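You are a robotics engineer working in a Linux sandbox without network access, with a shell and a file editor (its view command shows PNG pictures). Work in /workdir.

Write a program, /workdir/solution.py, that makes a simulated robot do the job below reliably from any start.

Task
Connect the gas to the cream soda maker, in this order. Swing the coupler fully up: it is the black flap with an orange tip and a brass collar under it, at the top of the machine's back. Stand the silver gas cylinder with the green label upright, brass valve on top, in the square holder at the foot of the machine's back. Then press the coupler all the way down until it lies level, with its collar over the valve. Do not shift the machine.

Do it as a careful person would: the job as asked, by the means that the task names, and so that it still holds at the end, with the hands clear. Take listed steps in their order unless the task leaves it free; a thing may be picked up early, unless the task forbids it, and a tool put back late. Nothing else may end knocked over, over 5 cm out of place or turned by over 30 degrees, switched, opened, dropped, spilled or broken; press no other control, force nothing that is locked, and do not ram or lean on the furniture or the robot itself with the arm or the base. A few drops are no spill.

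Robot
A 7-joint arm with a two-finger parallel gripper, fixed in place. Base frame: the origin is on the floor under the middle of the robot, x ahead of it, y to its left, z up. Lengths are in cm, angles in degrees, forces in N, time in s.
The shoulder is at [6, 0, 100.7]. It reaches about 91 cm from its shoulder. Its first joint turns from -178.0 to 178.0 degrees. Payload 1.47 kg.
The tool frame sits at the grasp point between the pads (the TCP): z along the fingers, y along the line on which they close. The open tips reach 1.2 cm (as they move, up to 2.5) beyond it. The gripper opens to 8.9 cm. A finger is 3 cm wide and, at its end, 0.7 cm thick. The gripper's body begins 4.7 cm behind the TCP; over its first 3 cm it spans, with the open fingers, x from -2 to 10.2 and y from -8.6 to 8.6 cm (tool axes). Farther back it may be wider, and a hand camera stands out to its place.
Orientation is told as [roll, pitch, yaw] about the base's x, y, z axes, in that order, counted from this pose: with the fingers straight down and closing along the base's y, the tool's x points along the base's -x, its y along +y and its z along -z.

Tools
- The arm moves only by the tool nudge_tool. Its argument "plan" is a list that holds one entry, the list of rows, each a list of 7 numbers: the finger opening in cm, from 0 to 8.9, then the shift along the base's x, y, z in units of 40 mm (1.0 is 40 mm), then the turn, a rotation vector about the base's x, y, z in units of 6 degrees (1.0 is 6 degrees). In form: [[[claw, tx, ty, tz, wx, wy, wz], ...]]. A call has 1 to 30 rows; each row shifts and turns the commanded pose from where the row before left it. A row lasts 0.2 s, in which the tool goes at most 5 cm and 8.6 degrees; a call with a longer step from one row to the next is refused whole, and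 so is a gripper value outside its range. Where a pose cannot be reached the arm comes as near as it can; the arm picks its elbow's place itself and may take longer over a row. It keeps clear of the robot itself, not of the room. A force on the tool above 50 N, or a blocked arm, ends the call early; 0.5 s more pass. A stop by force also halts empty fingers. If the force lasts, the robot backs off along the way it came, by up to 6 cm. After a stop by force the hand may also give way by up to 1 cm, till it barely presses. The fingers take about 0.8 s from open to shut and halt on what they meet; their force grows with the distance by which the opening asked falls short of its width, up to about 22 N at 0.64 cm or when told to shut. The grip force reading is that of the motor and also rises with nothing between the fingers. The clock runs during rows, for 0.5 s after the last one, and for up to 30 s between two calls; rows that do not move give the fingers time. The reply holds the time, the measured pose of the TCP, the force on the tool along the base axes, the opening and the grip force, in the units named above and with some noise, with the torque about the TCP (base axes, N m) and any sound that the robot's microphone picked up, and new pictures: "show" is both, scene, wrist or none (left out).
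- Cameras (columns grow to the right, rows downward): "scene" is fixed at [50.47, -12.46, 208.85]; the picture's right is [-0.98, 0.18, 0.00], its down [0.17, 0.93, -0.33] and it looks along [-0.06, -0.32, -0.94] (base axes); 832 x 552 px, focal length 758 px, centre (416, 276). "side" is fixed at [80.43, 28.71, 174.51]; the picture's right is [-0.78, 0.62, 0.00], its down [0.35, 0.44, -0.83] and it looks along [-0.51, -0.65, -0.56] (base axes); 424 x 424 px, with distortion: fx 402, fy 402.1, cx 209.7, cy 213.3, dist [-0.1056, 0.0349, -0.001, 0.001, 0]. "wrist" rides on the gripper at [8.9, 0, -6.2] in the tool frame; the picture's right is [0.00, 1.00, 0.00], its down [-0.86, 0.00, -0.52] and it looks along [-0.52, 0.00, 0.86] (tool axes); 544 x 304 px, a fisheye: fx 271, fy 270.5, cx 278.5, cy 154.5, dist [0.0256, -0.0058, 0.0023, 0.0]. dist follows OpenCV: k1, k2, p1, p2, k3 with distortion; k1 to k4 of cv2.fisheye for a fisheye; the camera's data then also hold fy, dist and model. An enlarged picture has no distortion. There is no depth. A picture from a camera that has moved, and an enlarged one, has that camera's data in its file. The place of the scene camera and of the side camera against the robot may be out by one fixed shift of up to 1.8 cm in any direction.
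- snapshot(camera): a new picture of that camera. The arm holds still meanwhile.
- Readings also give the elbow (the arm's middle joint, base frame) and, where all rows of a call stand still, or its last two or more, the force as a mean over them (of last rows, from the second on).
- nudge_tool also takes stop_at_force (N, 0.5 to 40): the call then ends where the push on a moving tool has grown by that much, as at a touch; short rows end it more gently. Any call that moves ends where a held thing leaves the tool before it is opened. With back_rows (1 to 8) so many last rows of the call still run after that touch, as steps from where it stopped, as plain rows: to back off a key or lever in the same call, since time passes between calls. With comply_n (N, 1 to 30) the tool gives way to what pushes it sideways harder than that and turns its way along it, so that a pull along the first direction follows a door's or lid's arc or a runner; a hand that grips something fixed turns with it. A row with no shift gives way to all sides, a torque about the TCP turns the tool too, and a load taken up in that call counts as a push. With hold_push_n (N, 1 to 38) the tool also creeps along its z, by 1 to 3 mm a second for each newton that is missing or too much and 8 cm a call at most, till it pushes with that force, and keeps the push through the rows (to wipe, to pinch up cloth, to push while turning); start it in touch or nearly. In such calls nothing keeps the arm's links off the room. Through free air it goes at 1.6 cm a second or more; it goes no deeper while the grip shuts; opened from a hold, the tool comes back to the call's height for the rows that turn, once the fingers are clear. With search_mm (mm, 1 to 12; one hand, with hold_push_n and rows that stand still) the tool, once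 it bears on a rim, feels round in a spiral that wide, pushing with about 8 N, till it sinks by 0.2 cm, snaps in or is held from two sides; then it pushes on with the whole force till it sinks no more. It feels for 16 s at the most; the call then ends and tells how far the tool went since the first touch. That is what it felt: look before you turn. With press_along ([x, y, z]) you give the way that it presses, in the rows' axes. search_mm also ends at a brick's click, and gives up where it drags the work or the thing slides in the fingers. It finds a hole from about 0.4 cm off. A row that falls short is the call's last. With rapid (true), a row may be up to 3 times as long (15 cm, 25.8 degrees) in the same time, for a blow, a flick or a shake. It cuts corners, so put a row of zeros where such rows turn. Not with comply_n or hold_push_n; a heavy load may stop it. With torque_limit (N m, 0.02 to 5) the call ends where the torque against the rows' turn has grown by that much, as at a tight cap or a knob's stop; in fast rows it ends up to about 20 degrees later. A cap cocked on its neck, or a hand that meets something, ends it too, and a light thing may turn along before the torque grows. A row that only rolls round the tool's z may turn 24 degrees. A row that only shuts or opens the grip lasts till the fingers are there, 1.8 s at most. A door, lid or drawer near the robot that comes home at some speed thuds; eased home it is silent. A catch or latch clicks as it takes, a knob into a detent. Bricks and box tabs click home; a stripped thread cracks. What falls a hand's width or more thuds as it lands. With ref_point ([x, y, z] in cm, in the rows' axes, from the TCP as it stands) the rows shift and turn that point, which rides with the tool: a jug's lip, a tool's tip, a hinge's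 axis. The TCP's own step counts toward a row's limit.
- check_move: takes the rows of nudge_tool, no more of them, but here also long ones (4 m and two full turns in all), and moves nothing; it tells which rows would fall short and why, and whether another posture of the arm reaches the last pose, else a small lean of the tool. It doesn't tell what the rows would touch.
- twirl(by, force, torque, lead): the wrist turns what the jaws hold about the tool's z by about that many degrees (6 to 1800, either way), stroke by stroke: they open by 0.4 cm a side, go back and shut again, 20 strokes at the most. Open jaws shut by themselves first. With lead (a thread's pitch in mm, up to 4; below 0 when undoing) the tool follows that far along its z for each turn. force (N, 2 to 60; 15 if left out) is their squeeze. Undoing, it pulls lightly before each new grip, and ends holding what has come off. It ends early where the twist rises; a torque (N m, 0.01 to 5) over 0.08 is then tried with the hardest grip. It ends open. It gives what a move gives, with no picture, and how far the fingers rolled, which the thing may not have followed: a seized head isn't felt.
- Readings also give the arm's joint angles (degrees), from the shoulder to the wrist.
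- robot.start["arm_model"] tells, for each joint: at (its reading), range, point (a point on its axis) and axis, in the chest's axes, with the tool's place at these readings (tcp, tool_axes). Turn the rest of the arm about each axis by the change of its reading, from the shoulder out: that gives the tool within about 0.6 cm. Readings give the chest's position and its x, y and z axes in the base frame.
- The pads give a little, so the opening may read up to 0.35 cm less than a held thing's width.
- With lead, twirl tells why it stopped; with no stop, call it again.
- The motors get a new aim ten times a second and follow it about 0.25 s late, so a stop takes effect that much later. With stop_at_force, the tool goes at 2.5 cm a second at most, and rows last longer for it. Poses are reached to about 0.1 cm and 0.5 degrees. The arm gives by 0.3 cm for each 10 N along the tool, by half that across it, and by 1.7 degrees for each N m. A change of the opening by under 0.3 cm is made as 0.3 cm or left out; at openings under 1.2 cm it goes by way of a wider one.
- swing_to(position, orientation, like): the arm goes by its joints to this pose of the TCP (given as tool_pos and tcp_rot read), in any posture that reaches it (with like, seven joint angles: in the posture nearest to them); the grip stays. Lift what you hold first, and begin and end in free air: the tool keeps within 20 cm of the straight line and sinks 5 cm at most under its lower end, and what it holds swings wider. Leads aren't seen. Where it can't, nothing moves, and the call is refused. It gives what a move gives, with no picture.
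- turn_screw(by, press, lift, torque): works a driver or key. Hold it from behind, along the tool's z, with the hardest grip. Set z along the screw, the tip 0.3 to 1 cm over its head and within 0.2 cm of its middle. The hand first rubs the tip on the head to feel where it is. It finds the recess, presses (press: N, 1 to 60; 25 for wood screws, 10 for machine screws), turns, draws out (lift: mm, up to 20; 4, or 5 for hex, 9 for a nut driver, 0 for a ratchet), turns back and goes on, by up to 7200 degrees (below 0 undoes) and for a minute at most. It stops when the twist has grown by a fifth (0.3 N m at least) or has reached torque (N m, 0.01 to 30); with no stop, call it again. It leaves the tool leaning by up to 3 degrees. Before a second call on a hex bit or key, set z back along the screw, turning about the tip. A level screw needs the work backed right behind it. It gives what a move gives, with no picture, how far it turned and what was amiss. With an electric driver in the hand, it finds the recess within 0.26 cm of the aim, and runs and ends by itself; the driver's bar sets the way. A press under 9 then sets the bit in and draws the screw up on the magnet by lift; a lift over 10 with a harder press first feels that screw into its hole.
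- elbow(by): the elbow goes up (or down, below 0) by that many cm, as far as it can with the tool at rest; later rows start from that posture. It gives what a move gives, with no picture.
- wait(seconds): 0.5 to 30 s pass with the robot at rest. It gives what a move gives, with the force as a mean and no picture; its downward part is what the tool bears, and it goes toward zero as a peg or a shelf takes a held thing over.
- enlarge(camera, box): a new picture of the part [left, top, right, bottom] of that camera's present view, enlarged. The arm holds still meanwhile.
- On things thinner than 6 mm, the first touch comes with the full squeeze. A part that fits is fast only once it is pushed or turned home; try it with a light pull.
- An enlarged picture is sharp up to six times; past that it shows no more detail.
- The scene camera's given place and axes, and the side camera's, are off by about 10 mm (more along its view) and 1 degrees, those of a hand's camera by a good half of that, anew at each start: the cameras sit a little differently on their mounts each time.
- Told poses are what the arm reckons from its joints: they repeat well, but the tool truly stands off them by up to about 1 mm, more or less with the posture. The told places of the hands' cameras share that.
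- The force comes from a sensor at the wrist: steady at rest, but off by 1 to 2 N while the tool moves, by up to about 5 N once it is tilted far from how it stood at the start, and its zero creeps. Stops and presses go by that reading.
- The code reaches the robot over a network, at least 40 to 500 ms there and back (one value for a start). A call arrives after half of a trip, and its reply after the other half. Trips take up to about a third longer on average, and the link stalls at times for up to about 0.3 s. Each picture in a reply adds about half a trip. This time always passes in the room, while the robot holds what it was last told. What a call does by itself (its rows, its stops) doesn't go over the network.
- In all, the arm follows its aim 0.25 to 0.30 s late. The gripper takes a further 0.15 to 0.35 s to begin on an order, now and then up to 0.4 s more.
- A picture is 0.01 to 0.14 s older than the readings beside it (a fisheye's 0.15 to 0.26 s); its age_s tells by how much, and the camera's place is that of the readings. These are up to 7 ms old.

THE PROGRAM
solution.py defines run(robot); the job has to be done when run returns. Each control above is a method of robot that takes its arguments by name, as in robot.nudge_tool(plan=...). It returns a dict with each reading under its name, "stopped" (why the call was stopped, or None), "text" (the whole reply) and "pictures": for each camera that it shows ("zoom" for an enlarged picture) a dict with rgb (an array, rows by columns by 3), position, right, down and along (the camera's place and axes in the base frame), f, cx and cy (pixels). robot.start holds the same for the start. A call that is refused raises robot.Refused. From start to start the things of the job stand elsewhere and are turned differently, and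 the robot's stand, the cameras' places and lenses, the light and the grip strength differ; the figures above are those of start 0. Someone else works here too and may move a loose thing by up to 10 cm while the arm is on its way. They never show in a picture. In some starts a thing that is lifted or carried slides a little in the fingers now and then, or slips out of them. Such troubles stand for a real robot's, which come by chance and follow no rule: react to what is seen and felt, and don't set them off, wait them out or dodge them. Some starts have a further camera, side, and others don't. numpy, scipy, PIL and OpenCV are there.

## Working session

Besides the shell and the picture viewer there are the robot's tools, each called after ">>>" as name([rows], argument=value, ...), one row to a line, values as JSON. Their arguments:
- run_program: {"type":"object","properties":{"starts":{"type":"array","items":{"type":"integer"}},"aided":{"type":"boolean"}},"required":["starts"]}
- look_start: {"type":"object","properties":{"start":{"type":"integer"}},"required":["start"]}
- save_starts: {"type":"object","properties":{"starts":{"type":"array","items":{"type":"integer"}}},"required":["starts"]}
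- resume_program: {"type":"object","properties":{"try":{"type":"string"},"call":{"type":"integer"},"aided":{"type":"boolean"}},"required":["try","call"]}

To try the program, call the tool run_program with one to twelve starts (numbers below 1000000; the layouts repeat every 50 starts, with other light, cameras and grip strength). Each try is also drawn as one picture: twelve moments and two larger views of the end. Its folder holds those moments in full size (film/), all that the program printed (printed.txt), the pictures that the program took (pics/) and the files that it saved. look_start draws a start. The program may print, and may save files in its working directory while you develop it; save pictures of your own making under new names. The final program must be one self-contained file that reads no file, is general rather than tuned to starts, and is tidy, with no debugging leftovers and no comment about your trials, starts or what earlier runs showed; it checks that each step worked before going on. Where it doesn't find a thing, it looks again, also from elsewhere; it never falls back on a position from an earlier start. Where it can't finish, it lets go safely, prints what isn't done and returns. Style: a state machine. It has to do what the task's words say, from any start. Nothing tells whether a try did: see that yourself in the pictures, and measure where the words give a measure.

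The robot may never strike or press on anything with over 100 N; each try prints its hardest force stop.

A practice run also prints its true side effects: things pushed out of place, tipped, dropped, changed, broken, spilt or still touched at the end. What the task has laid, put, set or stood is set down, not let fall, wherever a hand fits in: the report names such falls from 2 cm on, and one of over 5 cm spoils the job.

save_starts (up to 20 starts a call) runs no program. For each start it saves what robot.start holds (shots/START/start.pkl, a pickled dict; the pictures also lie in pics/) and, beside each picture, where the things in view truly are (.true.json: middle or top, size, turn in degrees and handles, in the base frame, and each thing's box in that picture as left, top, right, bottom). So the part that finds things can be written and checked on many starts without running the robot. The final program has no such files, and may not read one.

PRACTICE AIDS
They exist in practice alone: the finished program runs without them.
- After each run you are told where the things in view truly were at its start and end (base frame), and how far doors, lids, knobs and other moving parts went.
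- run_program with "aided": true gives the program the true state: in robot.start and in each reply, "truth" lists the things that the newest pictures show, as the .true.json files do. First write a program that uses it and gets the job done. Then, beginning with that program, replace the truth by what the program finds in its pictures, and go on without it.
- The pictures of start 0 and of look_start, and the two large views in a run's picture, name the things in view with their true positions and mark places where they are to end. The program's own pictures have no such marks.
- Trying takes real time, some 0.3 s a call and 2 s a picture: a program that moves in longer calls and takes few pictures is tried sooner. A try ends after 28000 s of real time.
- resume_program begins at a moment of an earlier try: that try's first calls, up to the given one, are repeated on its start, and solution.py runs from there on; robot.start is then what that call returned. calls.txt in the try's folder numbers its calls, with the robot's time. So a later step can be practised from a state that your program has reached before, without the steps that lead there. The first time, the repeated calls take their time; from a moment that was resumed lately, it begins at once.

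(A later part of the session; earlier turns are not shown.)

```bash
cd /workdir/dev; cat src/e_job.py
```

```text
# ------------------------------------------------------------------------------------------------
# Poses and routes, in the machine frame
# ------------------------------------------------------------------------------------------------

# Places of the cylinder's foot: its seat, and the way in over the holder's rim from the side.
SEAT = HOLDER_FLOOR * Z
OVER_SEAT = SEAT + (HOLDER_RIM + 3 - HOLDER_FLOOR) * Z
BESIDE_HOLDER = np.array([-14.5, 1.2, 0])
WAY_IN = (BESIDE_HOLDER + OVER_SEAT[2] * Z, OVER_SEAT + BESIDE_HOLDER[1] * Y, OVER_SEAT)
NEAR_RIM, CARRY_HEIGHT = -9.5, 3.5
WAY_UP = np.linspace(BESIDE_HOLDER + CARRY_HEIGHT * Z, WAY_IN[0], 5)

# Headings of the fingers: anywhere, in the holder (clear of the column), and at the coupler.
ANY_HEADINGS = range(-130, 71, 10)
SEAT_HEADINGS = (-72, -81, -90, -100)
PUSH_HEADINGS = (-15, -3, 9)

# Stops on the way to a grip, as distances behind it and above it.
SIDE_APPROACH = ((12, 20), (10, 11), (8, 4), (4, 1.5), (0, 0))
SEAT_APPROACH = ((7, 10), (6, 0), (0, 0))
TOP_APPROACH = ((9, 0), (5.5, 0), (0, 0))

# The height of the tool, in the base frame, at which the hand passes over a standing cylinder.
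ABOVE_CYLINDER = TABLE_HEIGHT + LENGTH + 10

# Open places to stand the cylinder on if it has fallen over.
STANDING_PLACES = np.array([(-17, -5, 0), (-23, -12, 0)])

# Places for the hand camera, with the rolls to choose from, and what it looks at from there.
SURVEY_TARGET = (0, -5, 21)
SURVEY_STOPS = ((((-33, 8, 44), (-32, -4, 44)), (165, -165)),
                (((-22, 16, 48), (-27, 0, 48), (-25, -14, 48)), (85, -85)),
                (((-25, -12, 52), (-16, 19, 52)), (0,)))
VANTAGES = (((-32, 8, 54), (-26, 6, 0)), ((-30, -12, 55), (-20, -22, 0)),
            ((-18, 20, 55), (-10, 20, 0)), ((-16, -8, 62), (8, -12, 0)))


def viewpoint(place, target, roll=0.0):
    """The tool pose that puts the hand camera at a place, looking at a target."""
    line = unit(np.subtract(target, place))
    axes = aim(heading_of(line), tilt_of(line) - 90, roll) @ turn(Y, 31)
    return Pose(place - axes @ HAND_CAMERA, axes)


def pusher(angle, radius, heading):
    """The tool pose with the shut fingertips at a polar place about the coupler's hinge."""
    return Pose(HINGE + turn(X, angle) @ [0.6, radius, 0], aim(heading, 8)).backed(2.5)


def lifting_arc(coupler_angle):
    """Polar places that bring the fingertips under the coupler's tip and nearly to its stop."""
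    angles = (*np.arange(min(coupler_angle - 16, 88), 99, 6), 99)
    return [(angle, np.interp(angle, (0, 45), (10.8, 11.2))) for angle in angles]


def hold_at(height, dip, roll=0.0):
    """The cylinder in the tool frame when it is gripped at a height, the fingers dipped."""
    return Cylinder([0.4, 0, -height]).placed(Pose(np.zeros(3), aim(0, dip, roll)).inverse())


SIDE_HOLD = hold_at(17, 15)
BALANCED_HOLDS = [hold_at(13.5, dip, roll) for dip, roll in ((5, 0), (5, 180), (20, 180))]
DRAGGING_HOLDS = [hold_at(height, dip, roll) for height in (4, 9, 13.5, 18, 21)
                  for dip, roll in ((0, 0), (-20, 0), (0, 180), (20, 180))]


def gripping(hold, cylinder, direction):
    """The tool pose that has the cylinder in a hold, with the fingers coming along a direction."""
    axes = basis(cylinder.axis, direction) @ basis(hold.axis, Z).T
    return Pose(cylinder.foot - axes @ hold.foot, axes)


def holding(hold, foot, heading):
    """The tool pose that holds the cylinder upright with its foot at a place."""
    return gripping(hold, Cylinder(foot), turn(Z, heading) @ X)


def approach(grip, stops):
    return [grip.backed(back).shifted(up * Z) for back, up in stops]


def room_beside_machine(feet):
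    return PLATE.distance(feet * [1, 1, 0] + Z) - RADIUS


def carry_route(start):
    """Places for the foot on a low way round the machine to beside the holder."""
    start, lane = start * [1, 1, 0], BESIDE_HOLDER[0]
    front, back = PLATE.low[1] - 7, PLATE.high[1] + 7
    for corners in ([], [(lane, front)], [(lane, back)], [(start[0], front), (lane, front)],
                    [(start[0], back), (lane, back)], [(lane, start[1])]):
        places = [start, *((x, y, 0) for x, y in corners), BESIDE_HOLDER]
        low = [Pose(place + CARRY_HEIGHT * Z) for place in places]
        room = room_beside_machine(np.array([pose.p for pose in subdivide(low, 1.0, 1.0)]))
        if room.min() > min(room[0] - 0.3, 3.0):
            return [pose.p for pose in subdivide(low, 3.0, 1.0)]
    raise Setback("there is no way round the machine from where the cylinder stands")


# ------------------------------------------------------------------------------------------------
# The job, as a state machine
# ------------------------------------------------------------------------------------------------

class State(Enum):
    """Each state is handled by the method of Job that bears its name."""

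    LOCATE = auto()
    SURVEY = auto()
    ASSESS = auto()
    LOOK_AROUND = auto()
    LIFT_COUPLER = auto()
    STAND_UP = auto()
    DRAG_OUT = auto()
    PICK_UP = auto()
    CARRY = auto()
    CROSS_RIM = auto()
    REGRIP = auto()
    SET_IN = auto()
    PRESS_COUPLER = auto()
    RECOVER = auto()
    FINISH = auto()


class Job:
    """Does the job; ASSESS looks at what each step has achieved and picks the next one."""

    MOST_VISITS = {State.ASSESS: 30, State.RECOVER: 12, State.LOOK_AROUND: 10, State.LOCATE: 10,
                   State.PICK_UP: 8, State.CARRY: 8, State.CROSS_RIM: 8, State.SET_IN: 8}
    UP_FROM, LEVEL_BELOW = COUPLER_OPEN - 2.5, 1.5
    CENTRED_WITHIN, RELEASED = 0.7, 7.7
    PRESS_FORCES = (22, 40)

    def __init__(self, robot):
        self.robot, self.arm = robot, Arm(robot)
        self.eyes = Eyes(robot, self.arm)
        self.visits = Counter()
        self.machine = self.first_seen = None
        self.cylinder = None      # where it rests, while that is known
        self.hold = None          # the cylinder in the tool frame, while it is held
        self.route = []           # the arm's options at each stage of the carry
        self.was_up = self.seated = self.connected = False
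        self.presses = 0

    def run(self):
        state = State.LOCATE
        while state is not State.FINISH:
            self.visits[state] += 1
            if self.visits[state] > self.MOST_VISITS.get(state, 5):
                break
            try:
                state = getattr(self, state.name.lower())()
            except (Setback, self.robot.Refused) as setback:
                print(f"Setback in {state.name}: {setback}")
                state = State.RECOVER
        self.finish()

    # The states

    def locate(self):
        """Finds the machine, and if it can the cylinder, from afar."""
        self.machine = self.cylinder = None
        for camera in (*self.eyes.fixed, "wrist"):
            view, = self.eyes.look(camera)
            self.machine = find_machine(view)
            if self.machine:
                self.cylinder = find_cylinder([view], self.machine)
                return State.SURVEY
        return State.LOOK_AROUND

    def survey(self):
        """Pictures the machine with the hand camera at several rolls, to fix it and the cameras."""
        pictures = []
        self.rise()
        for places, rolls in SURVEY_STOPS:
            self.go_to_any([self.machine.frame @ viewpoint(place, SURVEY_TARGET, roll)
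                            for place in places for roll in rolls])
            pictures += map(self.eyes.take, ["wrist"] if pictures else self.eyes.boxes)
        self.go_beside(lifting_arc(COUPLER_SHUT))
        pictures += map(self.eyes.take, self.eyes.boxes)
        self.machine = self.first_seen = self.eyes.calibrate(pictures, self.machine, self.loose())
        return State.ASSESS

    def assess(self):
        """Sees how the machine, the coupler and the cylinder stand, and picks the next step."""
        views = self.eyes.look()
        machine = track_body(views, self.machine, self.loose())
        machine = machine and track_coupler(views, machine, self.loose())
        if machine is None:
            return State.LOOK_AROUND
        self.machine = machine
        return self.step_after_press() if self.presses else self.step_before_press(views)

    def look_around(self):
        """Takes the hand camera to the next vantage, which also uncovers what the arm hid."""
        count = self.visits[State.LOOK_AROUND] - 1
        if self.machine:
            frame, (place, target) = self.machine.frame, VANTAGES[count % len(VANTAGES)]
        else:
            bearing = (0, 45, -45, 90, -90)[count % 5]
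            frame = Pose(self.arm.kinematics.shoulder * [1, 1, 0], turn(Z, bearing))
            place, target = (35, 0, TABLE_HEIGHT + 65), (62, 0, TABLE_HEIGHT + 20)
        self.rise()
        self.go_to_any([frame @ viewpoint(place, target, roll) for roll in (0, 45, -45, 90, -90)])
        return State.ASSESS if self.first_seen else State.LOCATE

    def lift_coupler(self):
        """Swings the coupler up with the fingertips under its tip, and eases it onto its stop."""
        arm = self.arm
        arm.set_fingers(0)
        arc = self.go_beside(lifting_arc(self.machine.angle))
        self.check_machine()
        at_stop, off = (self.machine.frame @ pusher(angle, 11.2, self.heading())
                        for angle in (104, 96))
        arm.move(arc[:1], 5, stop_at_force=6)
        arm.move(arc[1:], 4)
        arm.line([at_stop], 1, stop_at_force=3)
        arm.move([off], 4)
        self.withdraw()
        return State.ASSESS

    def stand_up(self):
        """Takes a lying cylinder by its middle from above and stands it beside the machine."""
        arm, frame = self.arm, self.machine.frame
        if not self.take_lying(BALANCED_HOLDS, 8 * Z):
            return State.DRAG_OUT
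        self.lift(8)
        planner = self.near_planner(2 * RADIUS)
        ways_down = ([frame @ holding(self.hold, place + up * Z, heading) for up in (8, 0)]
                     for place in STANDING_PLACES for heading in ANY_HEADINGS)
        arm.travel(self.planner(), either(onward(planner.along(way)) for way in ways_down))
        self.put_down()
        return State.ASSESS

    def drag_out(self):
        """Drags a lying cylinder into the open by any part of it that the hand can get at."""
        arm, frame = self.arm, self.machine.frame
        way = STANDING_PLACES[0] - frame.into(self.cylinder.at(LENGTH / 2)) * [1, 1, 0]
        drag = frame.R @ (11 * (-X if way[0] < -4 else unit(way)))
        if not self.take_lying(DRAGGING_HOLDS, drag):
            raise Setback("the hand cannot get at the fallen cylinder")
        arm.move([arm.commanded.shifted(0.6 * Z)], 3)
        arm.line([arm.commanded.shifted(drag)], 2.5, stop_at_force=9)
        arm.line([arm.commanded.shifted(-3 * Z)], 1.5, stop_at_force=3)
        self.let_go()
        return State.ASSESS

    def pick_up(self):
        """Grips the standing cylinder from a side that lets the arm go on to the holder."""
        arm, frame = self.arm, self.machine.frame
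        foot = frame.into(self.cylinder.foot)
        arm.set_fingers(WIDE_OPEN)
        self.route = self.plan_carry(foot)
        lifted, planner = onward(sum(self.route, [])), self.near_planner(WIDE_OPEN)
        outward, goals = heading_of(foot - frame.into(arm.kinematics.shoulder)), []
        for heading in ANY_HEADINGS:
            stops = approach(frame @ holding(SIDE_HOLD, foot, heading), SIDE_APPROACH)
            goals.append(onward([*planner.along(stops), lifted], abs(wrap(heading - outward))))
        arm.travel(self.planner(), either(goals))
        self.take(SIDE_HOLD, SIDE_APPROACH)
        self.lift(CARRY_HEIGHT)
        return State.CARRY

    def carry(self):
        """Brings the cylinder low round the machine, and up beside the holder."""
        low, rising = self.route
        self.arm.carry(self.planner(), [*low, onward(rising)])
        self.check_hold()
        self.check_machine()
        self.arm.carry(self.planner(), rising[1:])
        return State.CROSS_RIM

    def cross_rim(self):
        """Takes the cylinder in over the holder's rim, and starts afresh if anything is felt."""
        for _ in range(2):
            self.check_hold()
            across = max(self.foot()[0], NEAR_RIM)
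            self.arm.move([self.carrying([across, *WAY_IN[0][1:]])], 6)
            if self.arm.line([self.carrying(foot) for foot in WAY_IN[1:]], 2.5, stop_at_force=5):
                return State.SET_IN
        raise Setback("the cylinder does not pass over the holder's rim")

    def regrip(self):
        """Lifts a cylinder that is in the holder but was not set down well there."""
        arm, frame = self.arm, self.machine.frame
        arm.set_fingers(self.RELEASED)
        planner, foot = self.near_planner(), frame.into(self.cylinder.foot)
        ways_in = (approach(frame @ holding(SIDE_HOLD, foot, heading), SEAT_APPROACH)
                   for heading in SEAT_HEADINGS[1:])
        arm.travel(self.planner(), either(onward(planner.along(way)) for way in ways_in))
        self.take(SIDE_HOLD, SEAT_APPROACH)
        self.lift(1.5)
        return State.SET_IN

    def set_in(self):
        """Lowers the cylinder until the holder's floor bears it, and lets go."""
        arm = self.arm
        for _ in range(2):
            over_seat = self.carrying([*SEAT[:2], self.foot()[2]])
            if norm(over_seat.p - arm.commanded.p) > 0.1:
                arm.move([over_seat], 3)
            self.lower(HOLDER_FLOOR)
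            lowered_to = self.foot()[2]
            self.check_hold()
            if self.foot()[2] < HOLDER_RIM - 4:
                self.seated = lowered_to - self.foot()[2] < 1.8
                self.let_go()
                return State.ASSESS
            arm.move([arm.commanded.shifted(2 * Z)], 4)
            self.check_machine()
        raise Setback("the cylinder does not go into the holder")

    def press_coupler(self):
        """Swings the coupler down with the fingertips behind its tip, then presses it home."""
        arm = self.arm
        arm.set_fingers(0)
        angles = np.linspace(max(self.machine.angle + 25, 28), 22, 20)
        arc = self.go_beside([(angle, 10.2) for angle in angles])
        self.check_machine()
        arm.move(arc[:1], 5, stop_at_force=6)
        arm.move(arc[1:], 4)
        arm.line([arc[-1].shifted(-5.5 * Z)], 1.2, stop_at_force=self.PRESS_FORCES[self.presses])
        self.presses += 1
        arm.move([arc[-1]], 5)
        self.withdraw()
        return State.ASSESS

    def recover(self):
        """Frees the hand after a setback, so that the job can be taken up again."""
        self.arm.unlucky.append(self.arm.set_out_from)
        self.clear_hand()
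        return State.ASSESS if self.first_seen else State.LOCATE

    def finish(self):
        """Lets go safely if the job is not complete, and tells what is left."""
        if self.connected:
            shifted = norm(self.machine.frame.p - self.first_seen.frame.p)
            print(f"Done: the gas is connected; the machine is {shifted:.1f} cm from where it was.")
            return
        try:
            self.clear_hand()
        except (Setback, self.robot.Refused) as setback:
            print(f"The hand could not be cleared: {setback}")
        steps = {"swinging the coupler up": self.was_up,
                 "standing the cylinder in the holder": self.seated,
                 "pressing the coupler home": False}
        print("Not done: " + "; ".join(step for step, done in steps.items() if not done) + ".")

    # Picking the next step

    def step_before_press(self, views):
        machine = self.machine
        is_up = machine.angle > self.UP_FROM
        self.was_up |= is_up
        in_holder = find_in_holder(views, machine) if is_up else None
        self.cylinder = in_holder or find_cylinder(views, machine)
        if not is_up:
            return State.LIFT_COUPLER
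        if self.cylinder is None:
            return State.LOOK_AROUND
        if not in_holder:
            self.seated = False
            return State.STAND_UP if self.cylinder.lies else State.PICK_UP
        centred = norm(machine.frame.into(in_holder.foot)[:2]) < self.CENTRED_WITHIN
        self.seated &= centred or self.visits[State.REGRIP] >= 2
        return State.PRESS_COUPLER if self.seated else State.REGRIP

    def step_after_press(self):
        """The coupler lies level only when its collar has gone over the valve."""
        self.connected = self.machine.angle < self.LEVEL_BELOW
        if self.connected:
            return State.FINISH
        if self.presses < len(self.PRESS_FORCES):
            return State.PRESS_COUPLER
        self.seated, self.presses = False, 0
        return State.LIFT_COUPLER

    # Looking

    def loose(self):
        """The cylinder as an obstacle, if its place is known."""
        if self.hold:
            return [self.hold.placed(self.arm.pose).balls()]
        return [self.cylinder.balls()] if self.cylinder else []

    def heading(self):
        """The heading of the fingers in the machine frame."""
        return heading_of(self.arm.commanded.R[:, 2] @ self.machine.frame.R)

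    def is_low(self):
        return self.arm.commanded.p[2] < ABOVE_CYLINDER - 1

    def foot(self):
        """The held cylinder's foot in the machine frame."""
        return self.machine.frame.into(self.arm.commanded.out(self.hold.foot))

    def check_machine(self):
        """Makes sure that the machine has not been moved since the next move was planned."""
        if track_body(self.eyes.look(), self.machine, self.loose()) is not self.machine:
            raise Setback("the machine does not show where it was")

    def check_grip(self):
        if abs(self.arm.opening - 2 * RADIUS) > 0.5:
            raise Setback("the cylinder is not in the fingers")

    def update_hold(self):
        """Takes account of any slide of the cylinder in the fingers that the hand camera shows."""
        self.hold = find_hold(*self.eyes.look("wrist"), self.arm.pose, SIDE_HOLD) or self.hold

    def check_hold(self):
        self.update_hold()
        self.check_grip()
        slide = self.hold.foot - SIDE_HOLD.foot
        if dot(slide, SIDE_HOLD.axis) < -4.5 or norm(np.cross(slide, SIDE_HOLD.axis)) > 0.8:
            raise Setback("the cylinder has slid out of its place in the fingers")

    # Planning

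    def planner(self):
        """Plans free ways; they stay high while something stands at an unknown place."""
        hand = HAND + fingers(self.arm.opening)
        if self.hold:
            return Planner(self.arm.kinematics, [self.machine], hand + self.hold.balls())
        obstacles = [self.machine, *self.loose()] if self.machine else []
        return Planner(self.arm.kinematics, obstacles, hand, 22 if self.cylinder else 38)

    def near_planner(self, opening=None):
        """Plans ways to and with the cylinder; without an opening the fingers may touch things."""
        hand = HAND + fingers(opening) if opening else HAND
        return Planner(self.arm.kinematics, [self.machine], hand)

    def plan_carry(self, start):
        """The arm's options at each stage from where the cylinder stands into its seat."""
        frame, planner = self.machine.frame, self.near_planner(2 * RADIUS)
        low, rising = ([planner.among([frame @ holding(SIDE_HOLD, foot, h) for h in ANY_HEADINGS])
                        for foot in feet] for feet in (carry_route(start), WAY_UP))
        ways_in = ([frame @ holding(SIDE_HOLD, foot, heading) for foot in (*WAY_IN, SEAT)]
                   for heading in SEAT_HEADINGS)
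        last = either(onward(self.near_planner().along(way)) for way in ways_in)
        turns_on_the_spot = 4
        return (low[:1] * turns_on_the_spot + low,
                rising + rising[-1:] * turns_on_the_spot + [last])

    def carrying(self, foot):
        """The pose that holds the cylinder upright at a place, at the present heading."""
        return self.machine.frame @ holding(self.hold, foot, self.heading())

    # Moving

    def go_to_any(self, poses):
        planner = self.planner()
        self.arm.travel(planner, planner.among(poses))

    def go_beside(self, places):
        """Goes to the side of the first polar place, and gives the poses through all of them."""
        frame, planner = self.machine.frame, self.near_planner()

        def arc(heading):
            return [frame @ pusher(angle, radius, heading) for angle, radius in places]

        if self.cylinder is None:
            self.rise()
        ways = ([poses[0].backed(12), *poses] for poses in map(arc, PUSH_HEADINGS))
        self.arm.travel(self.planner(), either(onward(planner.along(way)) for way in ways))
        return arc(self.heading())

    def go_while_clear(self, corners):
        """Goes straight through the corners while the hand's body is clear and in easy reach."""
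        arm = self.arm
        planner = Planner(arm.kinematics, [self.machine] if self.machine else [], HAND)
        needed = min(planner.hand_gap(arm.commanded), 2.0) - 0.3

        def clear(pose):
            elbow_bends = arm.kinematics.postures(pose)[:, 3]
            return planner.hand_gap(pose) > needed and np.any(elbow_bends > 30)

        steps = subdivide([arm.commanded, *corners], 1.5, 3.0)[1:]
        arm.line(list(itertools.takewhile(clear, steps)), 8)

    def rise(self):
        """Lifts the hand above the height of the cylinder."""
        if self.is_low():
            pose = self.arm.commanded
            self.go_while_clear([pose.shifted((ABOVE_CYLINDER - pose.p[2]) * Z)])

    def withdraw(self, stops=((6, 0), (12, 3))):
        self.go_while_clear(approach(self.arm.commanded, stops))

    def take(self, hold, stops):
        """Closes in on the cylinder, looking anew at each stop, and grips it."""
        arm = self.arm
        needed = 0.35 if self.cylinder.lies else 0.45
        for stop in stops[1:]:
            found, weight = fit_cylinder(self.eyes.look("wrist"), self.machine, self.cylinder)
            self.cylinder = found if weight > needed else None
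            if self.cylinder is None:
                raise Setback("the cylinder is no longer where it was")
            arm.move(approach(gripping(hold, self.cylinder, arm.commanded.R[:, 2]), [stop]), 5)
        self.cylinder, self.hold = None, hold
        arm.set_fingers(0)
        self.check_grip()

    def take_lying(self, holds, next_shift):
        """Grips the lying cylinder in one of the holds; False if the arm can take none of them."""
        arm, cylinder, planner = self.arm, self.cylinder, self.near_planner(WIDE_OPEN)
        ways, goals = [], []
        for hold, roll in itertools.product(holds, (0, -12, 12)):
            grip = gripping(hold, cylinder, turn(cylinder.axis, roll) @ -Z)
            stops = approach(grip, TOP_APPROACH)
            ways.append((hold, stops[0]))
            goals.append(onward(planner.along([*stops, grip.shifted(next_shift)]), 3 * abs(roll)))
        if len(either(goals).cost) == 0:
            return False
        arm.set_fingers(WIDE_OPEN)
        arm.travel(self.planner(), either(goals))
        hold, _ = min(ways, key=lambda way: arm.miss(way[1]))
        self.take(hold, TOP_APPROACH)
        return True

    def lift(self, height):
        arm = self.arm
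        unloaded = arm.force[2]
        arm.move([arm.commanded.shifted(height * Z)], 5)
        self.check_grip()
        if unloaded - arm.force[2] < 4:
            raise Setback("the cylinder did not come up with the hand")

    def lower(self, floor):
        """Lowers the held cylinder until something bears it; it goes on after a passing touch."""
        arm = self.arm
        goal = arm.commanded.shifted((floor - 5 - self.foot()[2]) * Z)
        for _ in range(6):
            before = self.foot()[2]
            if arm.line([goal], 2.5, stop_at_force=4):
                raise Setback("nothing bears the cylinder")
            if arm.opening < 1:
                raise Setback("the cylinder slipped out of the fingers")
            if self.foot()[2] < floor + 0.6 or self.foot()[2] > before - 0.6:
                return
        raise Setback("the cylinder does not go down freely")

    def let_go(self):
        self.cylinder, self.hold = self.hold.placed(self.arm.pose), None
        self.arm.set_fingers(self.RELEASED)
        self.withdraw(SEAT_APPROACH[1::-1])

    def put_down(self):
        """Sets the held cylinder down, in the holder or else clear of the machine, and lets go."""
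        foot = self.foot()
        sunk = foot[2] < HOLDER_RIM - 1 or self.arm.opening < 2 * RADIUS - 0.5
        if room_beside_machine(foot) < 0 and not (sunk and norm(foot[:2]) < 2.5):
            self.arm.move([self.carrying([*foot[:2], max(foot[2], OVER_SEAT[2])])], 4)
            self.arm.move([self.carrying(WAY_IN[0])], 2.5, stop_at_force=6)
        self.lower(0.0)
        self.let_go()

    def clear_hand(self):
        """Puts down whatever is still in the fingers, and draws the hand back into free air."""
        self.arm.settle()
        if self.hold and 1 < self.arm.opening < 2 * RADIUS + 0.5:
            if np.allclose(self.hold.axis, SIDE_HOLD.axis):
                self.update_hold()
            self.put_down()
            return
        if self.hold:
            self.hold = None
            self.arm.set_fingers(self.RELEASED)
        if self.is_low() or self.planner().hand_gap(self.arm.commanded) < 5:
            self.withdraw()


def run(robot):
    Job(robot).run()
```

```bash
cd /workdir/dev; cat src/a_geometry.py src/c_arm.py
```

```text
"""Connects the gas cylinder to the cream soda maker.

The machine and the cylinder are found by fitting their outlines to camera pictures; the same fit
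calibrates the cameras. A state machine then swings the coupler up with the closed fingers, stands
the cylinder in the holder and presses the coupler home, checking each step before the next.

Lengths are in cm, angles in degrees and forces in N. The machine frame has its origin on the table
under the middle of the holder, x along the coupler's hinge, y out of the machine's back and z up.
"""
import itertools
from collections import Counter, namedtuple
from enum import Enum, auto

import cv2
import numpy as np
from scipy.spatial.distance import cdist
from scipy.spatial.transform import Rotation

# ------------------------------------------------------------------------------------------------
# Geometry
# ------------------------------------------------------------------------------------------------

X, Y, Z = np.eye(3)


def norm(v):
    return np.linalg.norm(v, axis=-1)


def dot(a, b):
    return np.sum(a * b, axis=-1)


def unit(v):
    return v / np.maximum(norm(v), 1e-9)[..., None]


def apply(matrix, v):
    return np.einsum("...ij,...j->...i", matrix, v)


def turn(axis, degrees=1.0):
    """Rotation matrices for the rotation vectors axis * degrees."""
    vectors = np.asarray(axis, float) * np.asarray(degrees, float)[..., None]
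    matrices = Rotation.from_rotvec(vectors.reshape(-1, 3), degrees=True).as_matrix()
    return matrices.reshape(vectors.shape + (3,))


def turn_between(a, b):
    """The rotation vector that takes orientation a to orientation b."""
    return Rotation.from_matrix(b @ a.T).as_rotvec(degrees=True)


def angle_about(axis, a, b):
    """The angle about the axis that brings direction a round to direction b."""
    sine, cosine = dot(axis, np.cross(a, b)), dot(a, b) - dot(a, axis) * dot(b, axis)
    return np.degrees(np.arctan2(sine, cosine))


def tilt_of(axis):
    return float(np.degrees(np.arccos(np.clip(axis[2], -1, 1))))


def heading_of(direction):
    return float(np.degrees(np.arctan2(direction[1], direction[0])))


def wrap(degrees):
    return (degrees + 180) % 360 - 180


def grid(*ranges):
    return np.stack(np.meshgrid(*ranges, indexing="ij"), -1).reshape(-1, len(ranges))


def basis(first, toward):
    """Axes that begin with a direction; the second one is as near to `toward` as it can be."""
    third = unit(np.cross(first, toward))
    return np.column_stack([first, np.cross(third, first), third])


def aim(heading, dip=0.0, roll=0.0):
    """Tool axes with the fingers along a heading, dipped below the level, the camera on top."""
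    return turn(Z, heading) @ turn(Y, dip) @ np.column_stack([Z, -Y, X]) @ turn(Z, roll)


class Pose:
    """A place p with axes R. It maps points and other poses out of its own frame."""

    def __init__(self, p, R=np.eye(3)):
        self.p, self.R = np.asarray(p, float), R

    def __matmul__(self, other):
        return Pose(self.out(other.p), self.R @ other.R)

    def out(self, points):
        return np.asarray(points, float) @ self.R.T + self.p

    def into(self, points):
        return (np.asarray(points, float) - self.p) @ self.R

    def inverse(self):
        return Pose(-self.p @ self.R, self.R.T)

    def shifted(self, shift):
        return Pose(self.p + shift, self.R)

    def backed(self, distance):
        return self.shifted(-distance * self.R[:, 2])

    def steps_to(self, goal, step, angle):
        """Evenly spaced poses on the straight way to the goal, the goal included."""
        shift, spin = goal.p - self.p, turn_between(self.R, goal.R)
        count = max(1, int(np.ceil(max(norm(shift) / step, norm(spin) / angle))))
        return [Pose(self.p + shift * k / count, turn(spin, k / count) @ self.R)
                for k in range(1, count + 1)]


def subdivide(corners, step, angle):
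    """Closely spaced poses from the first corner through all the others."""
    steps = list(corners[:1])
    for pose in corners[1:]:
        steps += steps[-1].steps_to(pose, step, angle)
    return steps


# ------------------------------------------------------------------------------------------------
# The arm: postures that follow a route, and the moves themselves
# ------------------------------------------------------------------------------------------------

class Setback(Exception):
    """A step did not go as planned."""


def link_centres(points):
    """The middles of balls that cover the upper arm and forearm, from points on the joints."""
    shoulder, elbow, wrist = points[:, 1], points[:, 3], points[:, 4]
    upper_arm = [shoulder + share * (elbow - shoulder) for share in (0.4, 0.7)]
    forearm = [elbow + share * (wrist - elbow) for share in np.linspace(0, 1, 6)]
    return np.stack(upper_arm + forearm, 1)


class Kinematics:
    """The arm's joints, from the robot's own description of them."""

    def __init__(self, start):
        model = start["arm_model"]
        chest = Pose(start["chest position"], np.array(start["chest axes"]).T)
        self.zero, self.limits = np.array(model["at"]), np.array(model["range"])
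        self.points = chest.out(model["point"])
        self.axes = unit(np.array(model["axis"]) @ chest.R.T)
        self.tool = chest @ Pose(model["tcp"], np.array(model["tool_axes"]).T)
        self.shoulder = self.points[1]

    def forward(self, joints):
        """The tool's places and axes, and a point on each joint, for rows of joint angles."""
        R, p, points = np.eye(3), np.zeros((len(joints), 3)), []
        for axis, point, angles in zip(self.axes, self.points, (joints - self.zero).T):
            points.append(apply(R, point) + p)
            R = R @ turn(axis, angles)
            p = points[-1] - apply(R, point)
        return apply(R, self.tool.p) + p, R @ self.tool.R, np.stack(points, 1)

    def poses(self, joints):
        return list(map(Pose, *self.forward(np.array(joints))[:2]))

    def postures(self, pose):
        """All postures that reach the pose, sampled along the angle of the last joint."""
        axis, point, shoulder = self.axes, self.points, self.shoulder
        moved = pose @ self.tool.inverse()
        last = np.arange(*self.limits[6], 2.0) - self.zero[6]
        unroll = turn(axis[6], -last)
        reach = moved.out(point[6] + unroll @ (point[4] - point[6])) - shoulder
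        wrist_axes = moved.R @ unroll

        bends = np.linspace(*self.limits[3], 200) - self.zero[3]
        spans = norm(point[3] + turn(axis[3], bends) @ (point[4] - point[3]) - shoulder)
        folded = slice(None, spans.argmax(), -1)
        bend = np.interp(norm(reach), spans[folded], bends[folded])
        within = (norm(reach) < spans.max() - 0.7) & (norm(reach) > spans[-1])
        elbow = turn(axis[3], bend)

        line = unit(reach)
        at_rest = unit(point[3] + elbow @ (point[4] - point[3]) - shoulder)
        normal = unit(np.cross(at_rest, line))
        aligned = turn(normal, angle_about(normal, at_rest, line))
        forearm, pitch_axis = aligned @ elbow @ axis[4], wrist_axes @ axis[5]
        spread = norm(np.cross(forearm, line)) * norm(np.cross(pitch_axis, line))
        cosine = -dot(forearm, line) * dot(pitch_axis, line) / np.maximum(spread, 1e-9)
        within &= np.abs(cosine) <= 1

        found = []
        for swivel_side, lean in itertools.product((-1, 1), repeat=2):
            swivel = swivel_side * np.degrees(np.arccos(np.clip(cosine, -1, 1)))
            upper = turn(line, angle_about(line, forearm, pitch_axis) + swivel) @ aligned
            wrist = np.swapaxes(upper @ elbow, 1, 2) @ wrist_axes
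            fifth = angle_about(axis[4], axis[5], wrist @ axis[5])
            sixth = angle_about(axis[5], axis[4] @ wrist, axis[4])
            first = angle_about(axis[0], axis[1], lean * np.cross(axis[0], upper @ axis[2]))
            rest = turn(axis[0], -first) @ upper
            second = angle_about(axis[1], axis[2], rest @ axis[2])
            third = angle_about(axis[2], axis[1] @ rest, axis[1])
            changes = np.column_stack([first, second, third, bend, fifth, sixth, last])
            found.append(wrap(changes + self.zero)[within])
        found = np.concatenate(found)
        return found[self.margin(found) > 3]

    def margin(self, joints):
        return np.minimum(joints - self.limits[:, 0], self.limits[:, 1] - joints).min(-1)


Options = namedtuple("Options", "joints cost")
NO_OPTIONS = Options(np.zeros((0, 7)), np.zeros(0))
LONGEST_SWING = 22.0


def either(choices):
    return Options(*map(np.concatenate, zip(*choices)))


def chains(stages):
    """The cheapest chain of close postures from each option of the first stage, with its cost."""
    longest_step = 36.0
    joints, total = stages[-1]
    found = joints[:, None]
    for joints, cost in reversed(stages[:-1]):
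        if len(found) == 0 or len(joints) == 0:
            return np.zeros((0, len(stages), 7)), np.zeros(0)
        step = cdist(joints, found[:, 0])
        through = np.where(step < longest_step, step * (1 + step / 40), np.inf) + total
        total = cost + through.min(1)
        found = np.concatenate([joints[:, None], found[through.argmin(1)]], 1)
        found, total = found[np.isfinite(total)], total[np.isfinite(total)]
    return found, total


def onward(stages, surcharge=0.0):
    """Those options of the first stage from which all the later stages can be gone through."""
    found, total = chains(stages)
    return Options(found[:, 0], total + surcharge)


def swings(start, end):
    """An even turn of the joints, cut into swings so short that the robot cannot stray far."""
    count = 1 + int(np.abs(end - start).max() / LONGEST_SWING)
    return list(np.linspace(start, end, count + 1)[1:])


def connections(start, goals, reach, chance):
    """Ways from the start to the goals, the first ones first, by random trees that grow to meet."""

    def grow(tree, target):
        branch = tree[norm(np.array([branch[-1] for branch in tree]) - target).argmin()]
        tree.append([*branch, reach(branch[-1], target)])
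        return tree[-1][-1]

    def shortened(way):
        if len(way) <= 2:
            return way
        skip = next(k for k in reversed(range(1, len(way)))
                    if k == 1 or reach(way[0], way[k]) is way[k])
        return [way[0], *shortened(way[skip:])]

    forth, back = [[start]], []
    for round_ in range(1200):
        if round_ % 40 == 0 and round_ // 40 < len(goals):
            goal = goals[round_ // 40]
            back.append([goal])
            if reach(start, goal) is goal:
                yield [start, goal]
        first, second = (forth, back) if round_ % 2 else (back, forth)
        near = first[chance.integers(len(first))][-1]
        tip = grow(first, near + chance.normal(0, chance.uniform(8, 30), 7))
        if grow(second, tip) is tip:
            yield shortened(forth[-1] + back[-1][-2::-1])


class Planner:
    """Picks postures that keep clear of the room, of the robot itself and of the joints' limits.

    `hand` covers what moves with the tool; on free ways it stays `headroom` above the table.
    """

    def __init__(self, kinematics, obstacles, hand, headroom=22.0):
        self.kinematics, self.obstacles = kinematics, [MAST, *obstacles]
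        self.hand, self.headroom = hand, headroom

    def gap(self, centres, radii, table_margin=0.0):
        """The least gap between each row of balls and the room."""
        gaps = [thing.distance(centres) for thing in self.obstacles]
        gaps.append(centres[..., 2] - TABLE_HEIGHT - table_margin)
        return (np.min(gaps, 0) - radii).min(-1)

    def hand_gap(self, pose):
        return self.gap(pose.out(self.hand.centres), self.hand.radii)

    def arm_gaps(self, hand_centres, points):
        """The least gap between the arm and the room, or between the arm and the hand."""
        links = link_centres(points)
        trunk = np.concatenate([points[:, 1:2], points[:, 1:2] - 12 * Z, links[:, :3]], 1)
        to_hand = norm(hand_centres[..., None, :] - trunk[:, None]).min(-1) - self.hand.radii
        return np.minimum(self.gap(links, LINK_RADIUS, 2.5), to_hand.min(-1) - LINK_RADIUS)

    def options(self, pose):
        """Clear postures at a pose; the cost favours a high elbow and room everywhere."""
        hand_gap = self.hand_gap(pose)
        joints = self.kinematics.postures(pose) if hand_gap > 0.8 else ()
        if len(joints) == 0:
            return NO_OPTIONS
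        points = self.kinematics.forward(joints)[2]
        gaps = np.minimum(self.arm_gaps(pose.out(self.hand.centres), points), hand_gap)
        elbow_rise = points[:, 3, 2] - points[:, 1, 2]
        from_wrist_lock = np.hypot(0.4 * (np.abs(joints[:, 4]) - 90), joints[:, 5] + 10)
        shortfalls = (0.5 * (30 - elbow_rise), 4 * (24 - elbow_rise), 3 * (5 - gaps),
                      50 - joints[:, 3], 25 - self.kinematics.margin(joints), 22 - from_wrist_lock)
        return Options(joints[gaps > 0], np.maximum(shortfalls, 0).sum(0)[gaps > 0])

    def among(self, poses):
        return either(map(self.options, poses))

    def along(self, corners):
        return [self.options(pose) for pose in subdivide(corners, 3.0, 8.0)]

    def room(self, joints):
        """For each posture: the tool's place; the hand's gap, the arm's gap, the hand's height."""
        places, axes, points = self.kinematics.forward(joints)
        hand = places[:, None] + self.hand.centres @ np.swapaxes(axes, 1, 2)
        height = (hand[..., 2] - self.hand.radii).min(1) - TABLE_HEIGHT
        gaps = self.gap(hand, self.hand.radii), self.arm_gaps(hand, points)
        return places, np.column_stack([*gaps, height])

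    def corridor(self, ends, widening=0.0):
        """A rule that tells how far the joints may turn evenly from one posture toward another.

        It asks for as much room as there is at the ends, and for more with the distance from them.
        """
        end_places, end_room = self.room(ends)
        lines = np.linspace(end_places[0], end_places[1:], 15).reshape(-1, 3)
        least_margin = min(self.kinematics.margin(ends).min(), 3) - 0.1

        def reach(start, target):
            joints = np.linspace(start, target, 3 + int(norm(target - start) / 4))
            places, room = self.room(joints)
            away = cdist(places, end_places)
            eased = end_room + widening * np.dstack([away, cdist(joints, ends) / 6, 0 * away])
            needed = np.minimum(eased.min(1), (6.5, 2.5, self.headroom)) - (0.7, 0.5, 2.0)
            clear = (room >= needed).all(1) & (cdist(places, lines).min(1) < 25)
            clear &= self.kinematics.margin(joints) >= least_margin
            return target if clear[1:].all() else joints[max(clear[1:].argmin() - 1, 0)]

        return reach

    def free_way(self, start, goals, chance, shunned):
        """Postures that lead from `start` to one of the cheaper goals, by no shunned posture."""
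        picked = []
        for goal in goals.joints[np.argsort(goals.cost + 0.7 * norm(goals.joints - start))]:
            if len(picked) < 16 and all(norm(goal - other) > 35 for other in picked + shunned):
                picked.append(goal)
        if not picked:
            raise Setback("the place is out of the arm's reach")
        reach = self.corridor(np.array([start, *picked]), widening=0.15)
        for corners in connections(start, picked, reach, chance):
            way = [joints for a, b in zip(corners, corners[1:]) for joints in swings(a, b)]
            if not shunned or cdist(way, shunned).min() > 15:
                return way
        raise Setback("there is no clear way for the arm")

    def stride(self, chain):
        """How far along the chain one even turn of the joints may go and keep the tool on it."""
        poses = self.kinematics.poses(chain)
        aside = norm(np.array([pose.p - poses[0].p for pose in poses])[:, :2])
        near = np.flatnonzero((np.abs(chain - chain[0]).max(1) < LONGEST_SWING) & (aside < 4))
        for last in range(near[-1], 1, -1):
            places, axes, _ = self.kinematics.forward(np.linspace(chain[0], chain[last], 12))
            line = subdivide(poses[:last + 1], 0.5, 1.5)
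            off = np.hypot(cdist(places, [pose.p for pose in line]),
                           12 * cdist(axes.reshape(-1, 9), [pose.R.ravel() for pose in line]))
            if off.min(1).max() < 1.0:
                start, end = ends = chain[[0, last]]
                if self.corridor(ends)(start, end) is end:
                    return last
        return 1


class Arm:
    """Moves the tool and keeps the newest readings."""

    FINGERS_DOWN = np.diag([-1.0, 1.0, -1.0])

    def __init__(self, robot):
        self.robot, self.kinematics = robot, Kinematics(robot.start)
        self.grip, self.chance = WIDE_OPEN, np.random.default_rng(0)
        self.read(robot.start)
        self.commanded, self.set_out_from = self.pose, self.joints
        self.unlucky = []         # postures from which a step went wrong

    def read(self, reply):
        axes = Rotation.from_euler("xyz", reply["tcp_rot"], degrees=True).as_matrix()
        self.pose = Pose(reply["tool_pos"], axes @ self.FINGERS_DOWN)
        self.joints = np.array(reply["joint angles"])
        self.force, self.opening, self.stopped = reply["force"], reply["width"], reply["stopped"]

    def miss(self, pose):
        """How far the tool is from a pose; up to 1 it counts as being there."""
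        return max(norm(self.pose.p - pose.p) / 0.8, norm(turn_between(self.pose.R, pose.R)) / 3)

    def send(self, rows, **limits):
        rows = [[float(value) for value in (self.grip, *row)] for row in rows]
        self.read(self.robot.nudge_tool(plan=[rows], **limits))

    def set_fingers(self, opening):
        if opening != self.grip:
            self.grip = opening
            self.send([np.zeros(6)])

    def settle(self):
        self.read(self.robot.wait(seconds=0.5))

    def line(self, poses, speed, **limits):
        """Goes straight from pose to pose at a speed in cm/s; False if it did not get there."""
        steps = subdivide([self.commanded, *poses], speed / 5, min(speed / 2, 7.0))
        rows = [[*(b.p - a.p) / 4, *turn_between(a.R, b.R) / 6] for a, b in zip(steps, steps[1:])]
        for first in range(0, len(rows), 30):
            self.send(rows[first:first + 30], **limits)
            self.commanded = steps[min(first + 30, len(rows))]
            if self.stopped or self.miss(self.commanded) > 1:
                self.commanded = self.pose
                return False
        return True

    def move(self, poses, speed, **limits):
        if not self.line(poses, speed, **limits):
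            raise Setback(f"the hand was held up ({self.stopped or 'it fell short'})")

    def swing(self, joints):
        """Turns the joints evenly to a posture; False if the robot refuses to."""
        pose, = self.kinematics.poses([joints])
        xs, ys, zs = pose.R @ self.FINGERS_DOWN
        yaw, pitch = np.arctan2(ys[0], xs[0]), np.arctan2(-zs[0], np.hypot(xs[0], ys[0]))
        _, cosine, sine = np.cos(yaw) * ys - np.sin(yaw) * xs
        orientation = np.degrees([np.arctan2(-sine, cosine), pitch, yaw])
        try:
            self.read(self.robot.swing_to(position=pose.p.tolist(), like=joints.tolist(),
                                          orientation=orientation.tolist()))
        except self.robot.Refused:
            return False
        if self.stopped or self.miss(pose) > 1:
            self.commanded = self.pose
            raise Setback(f"a swing ended early ({self.stopped or 'it fell short'})")
        self.commanded = pose
        return True

    def travel(self, planner, goals):
        """Swings by any clear way to one of the goals; it plans anew where the arm departs."""
        surcharge = sum(100 * (norm(goals.joints - joints) < 50) for joints in self.unlucky)
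        goals, missed = Options(goals.joints, goals.cost + surcharge), []
        for _ in range(6):
            for joints in planner.free_way(self.joints, goals, self.chance, missed):
                if not self.swing(joints) or np.abs(self.joints - joints).max() > 12:
                    missed.append(joints)
                    break
            else:
                self.set_out_from = self.joints
                return
        raise Setback("the arm does not take the planned way")

    def carry(self, planner, stages):
        """Swings a load through the stages, close to their line, for as long as it hangs free."""
        found, _ = chains([Options(self.joints[None], 0.0), *stages])
        if len(found) == 0:
            raise Setback("the arm cannot go on from this posture")
        ahead, loaded = found[0, 1:], self.force[2]
        while len(ahead):
            count = planner.stride(np.vstack([self.joints, ahead]))
            if not self.swing(ahead[count - 1]):
                self.move(self.kinematics.poses(ahead[:count]), 6)
            if self.force[2] - loaded > 3.5:
                raise Setback("the hand no longer bears its load")
            ahead = ahead[count:]
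```

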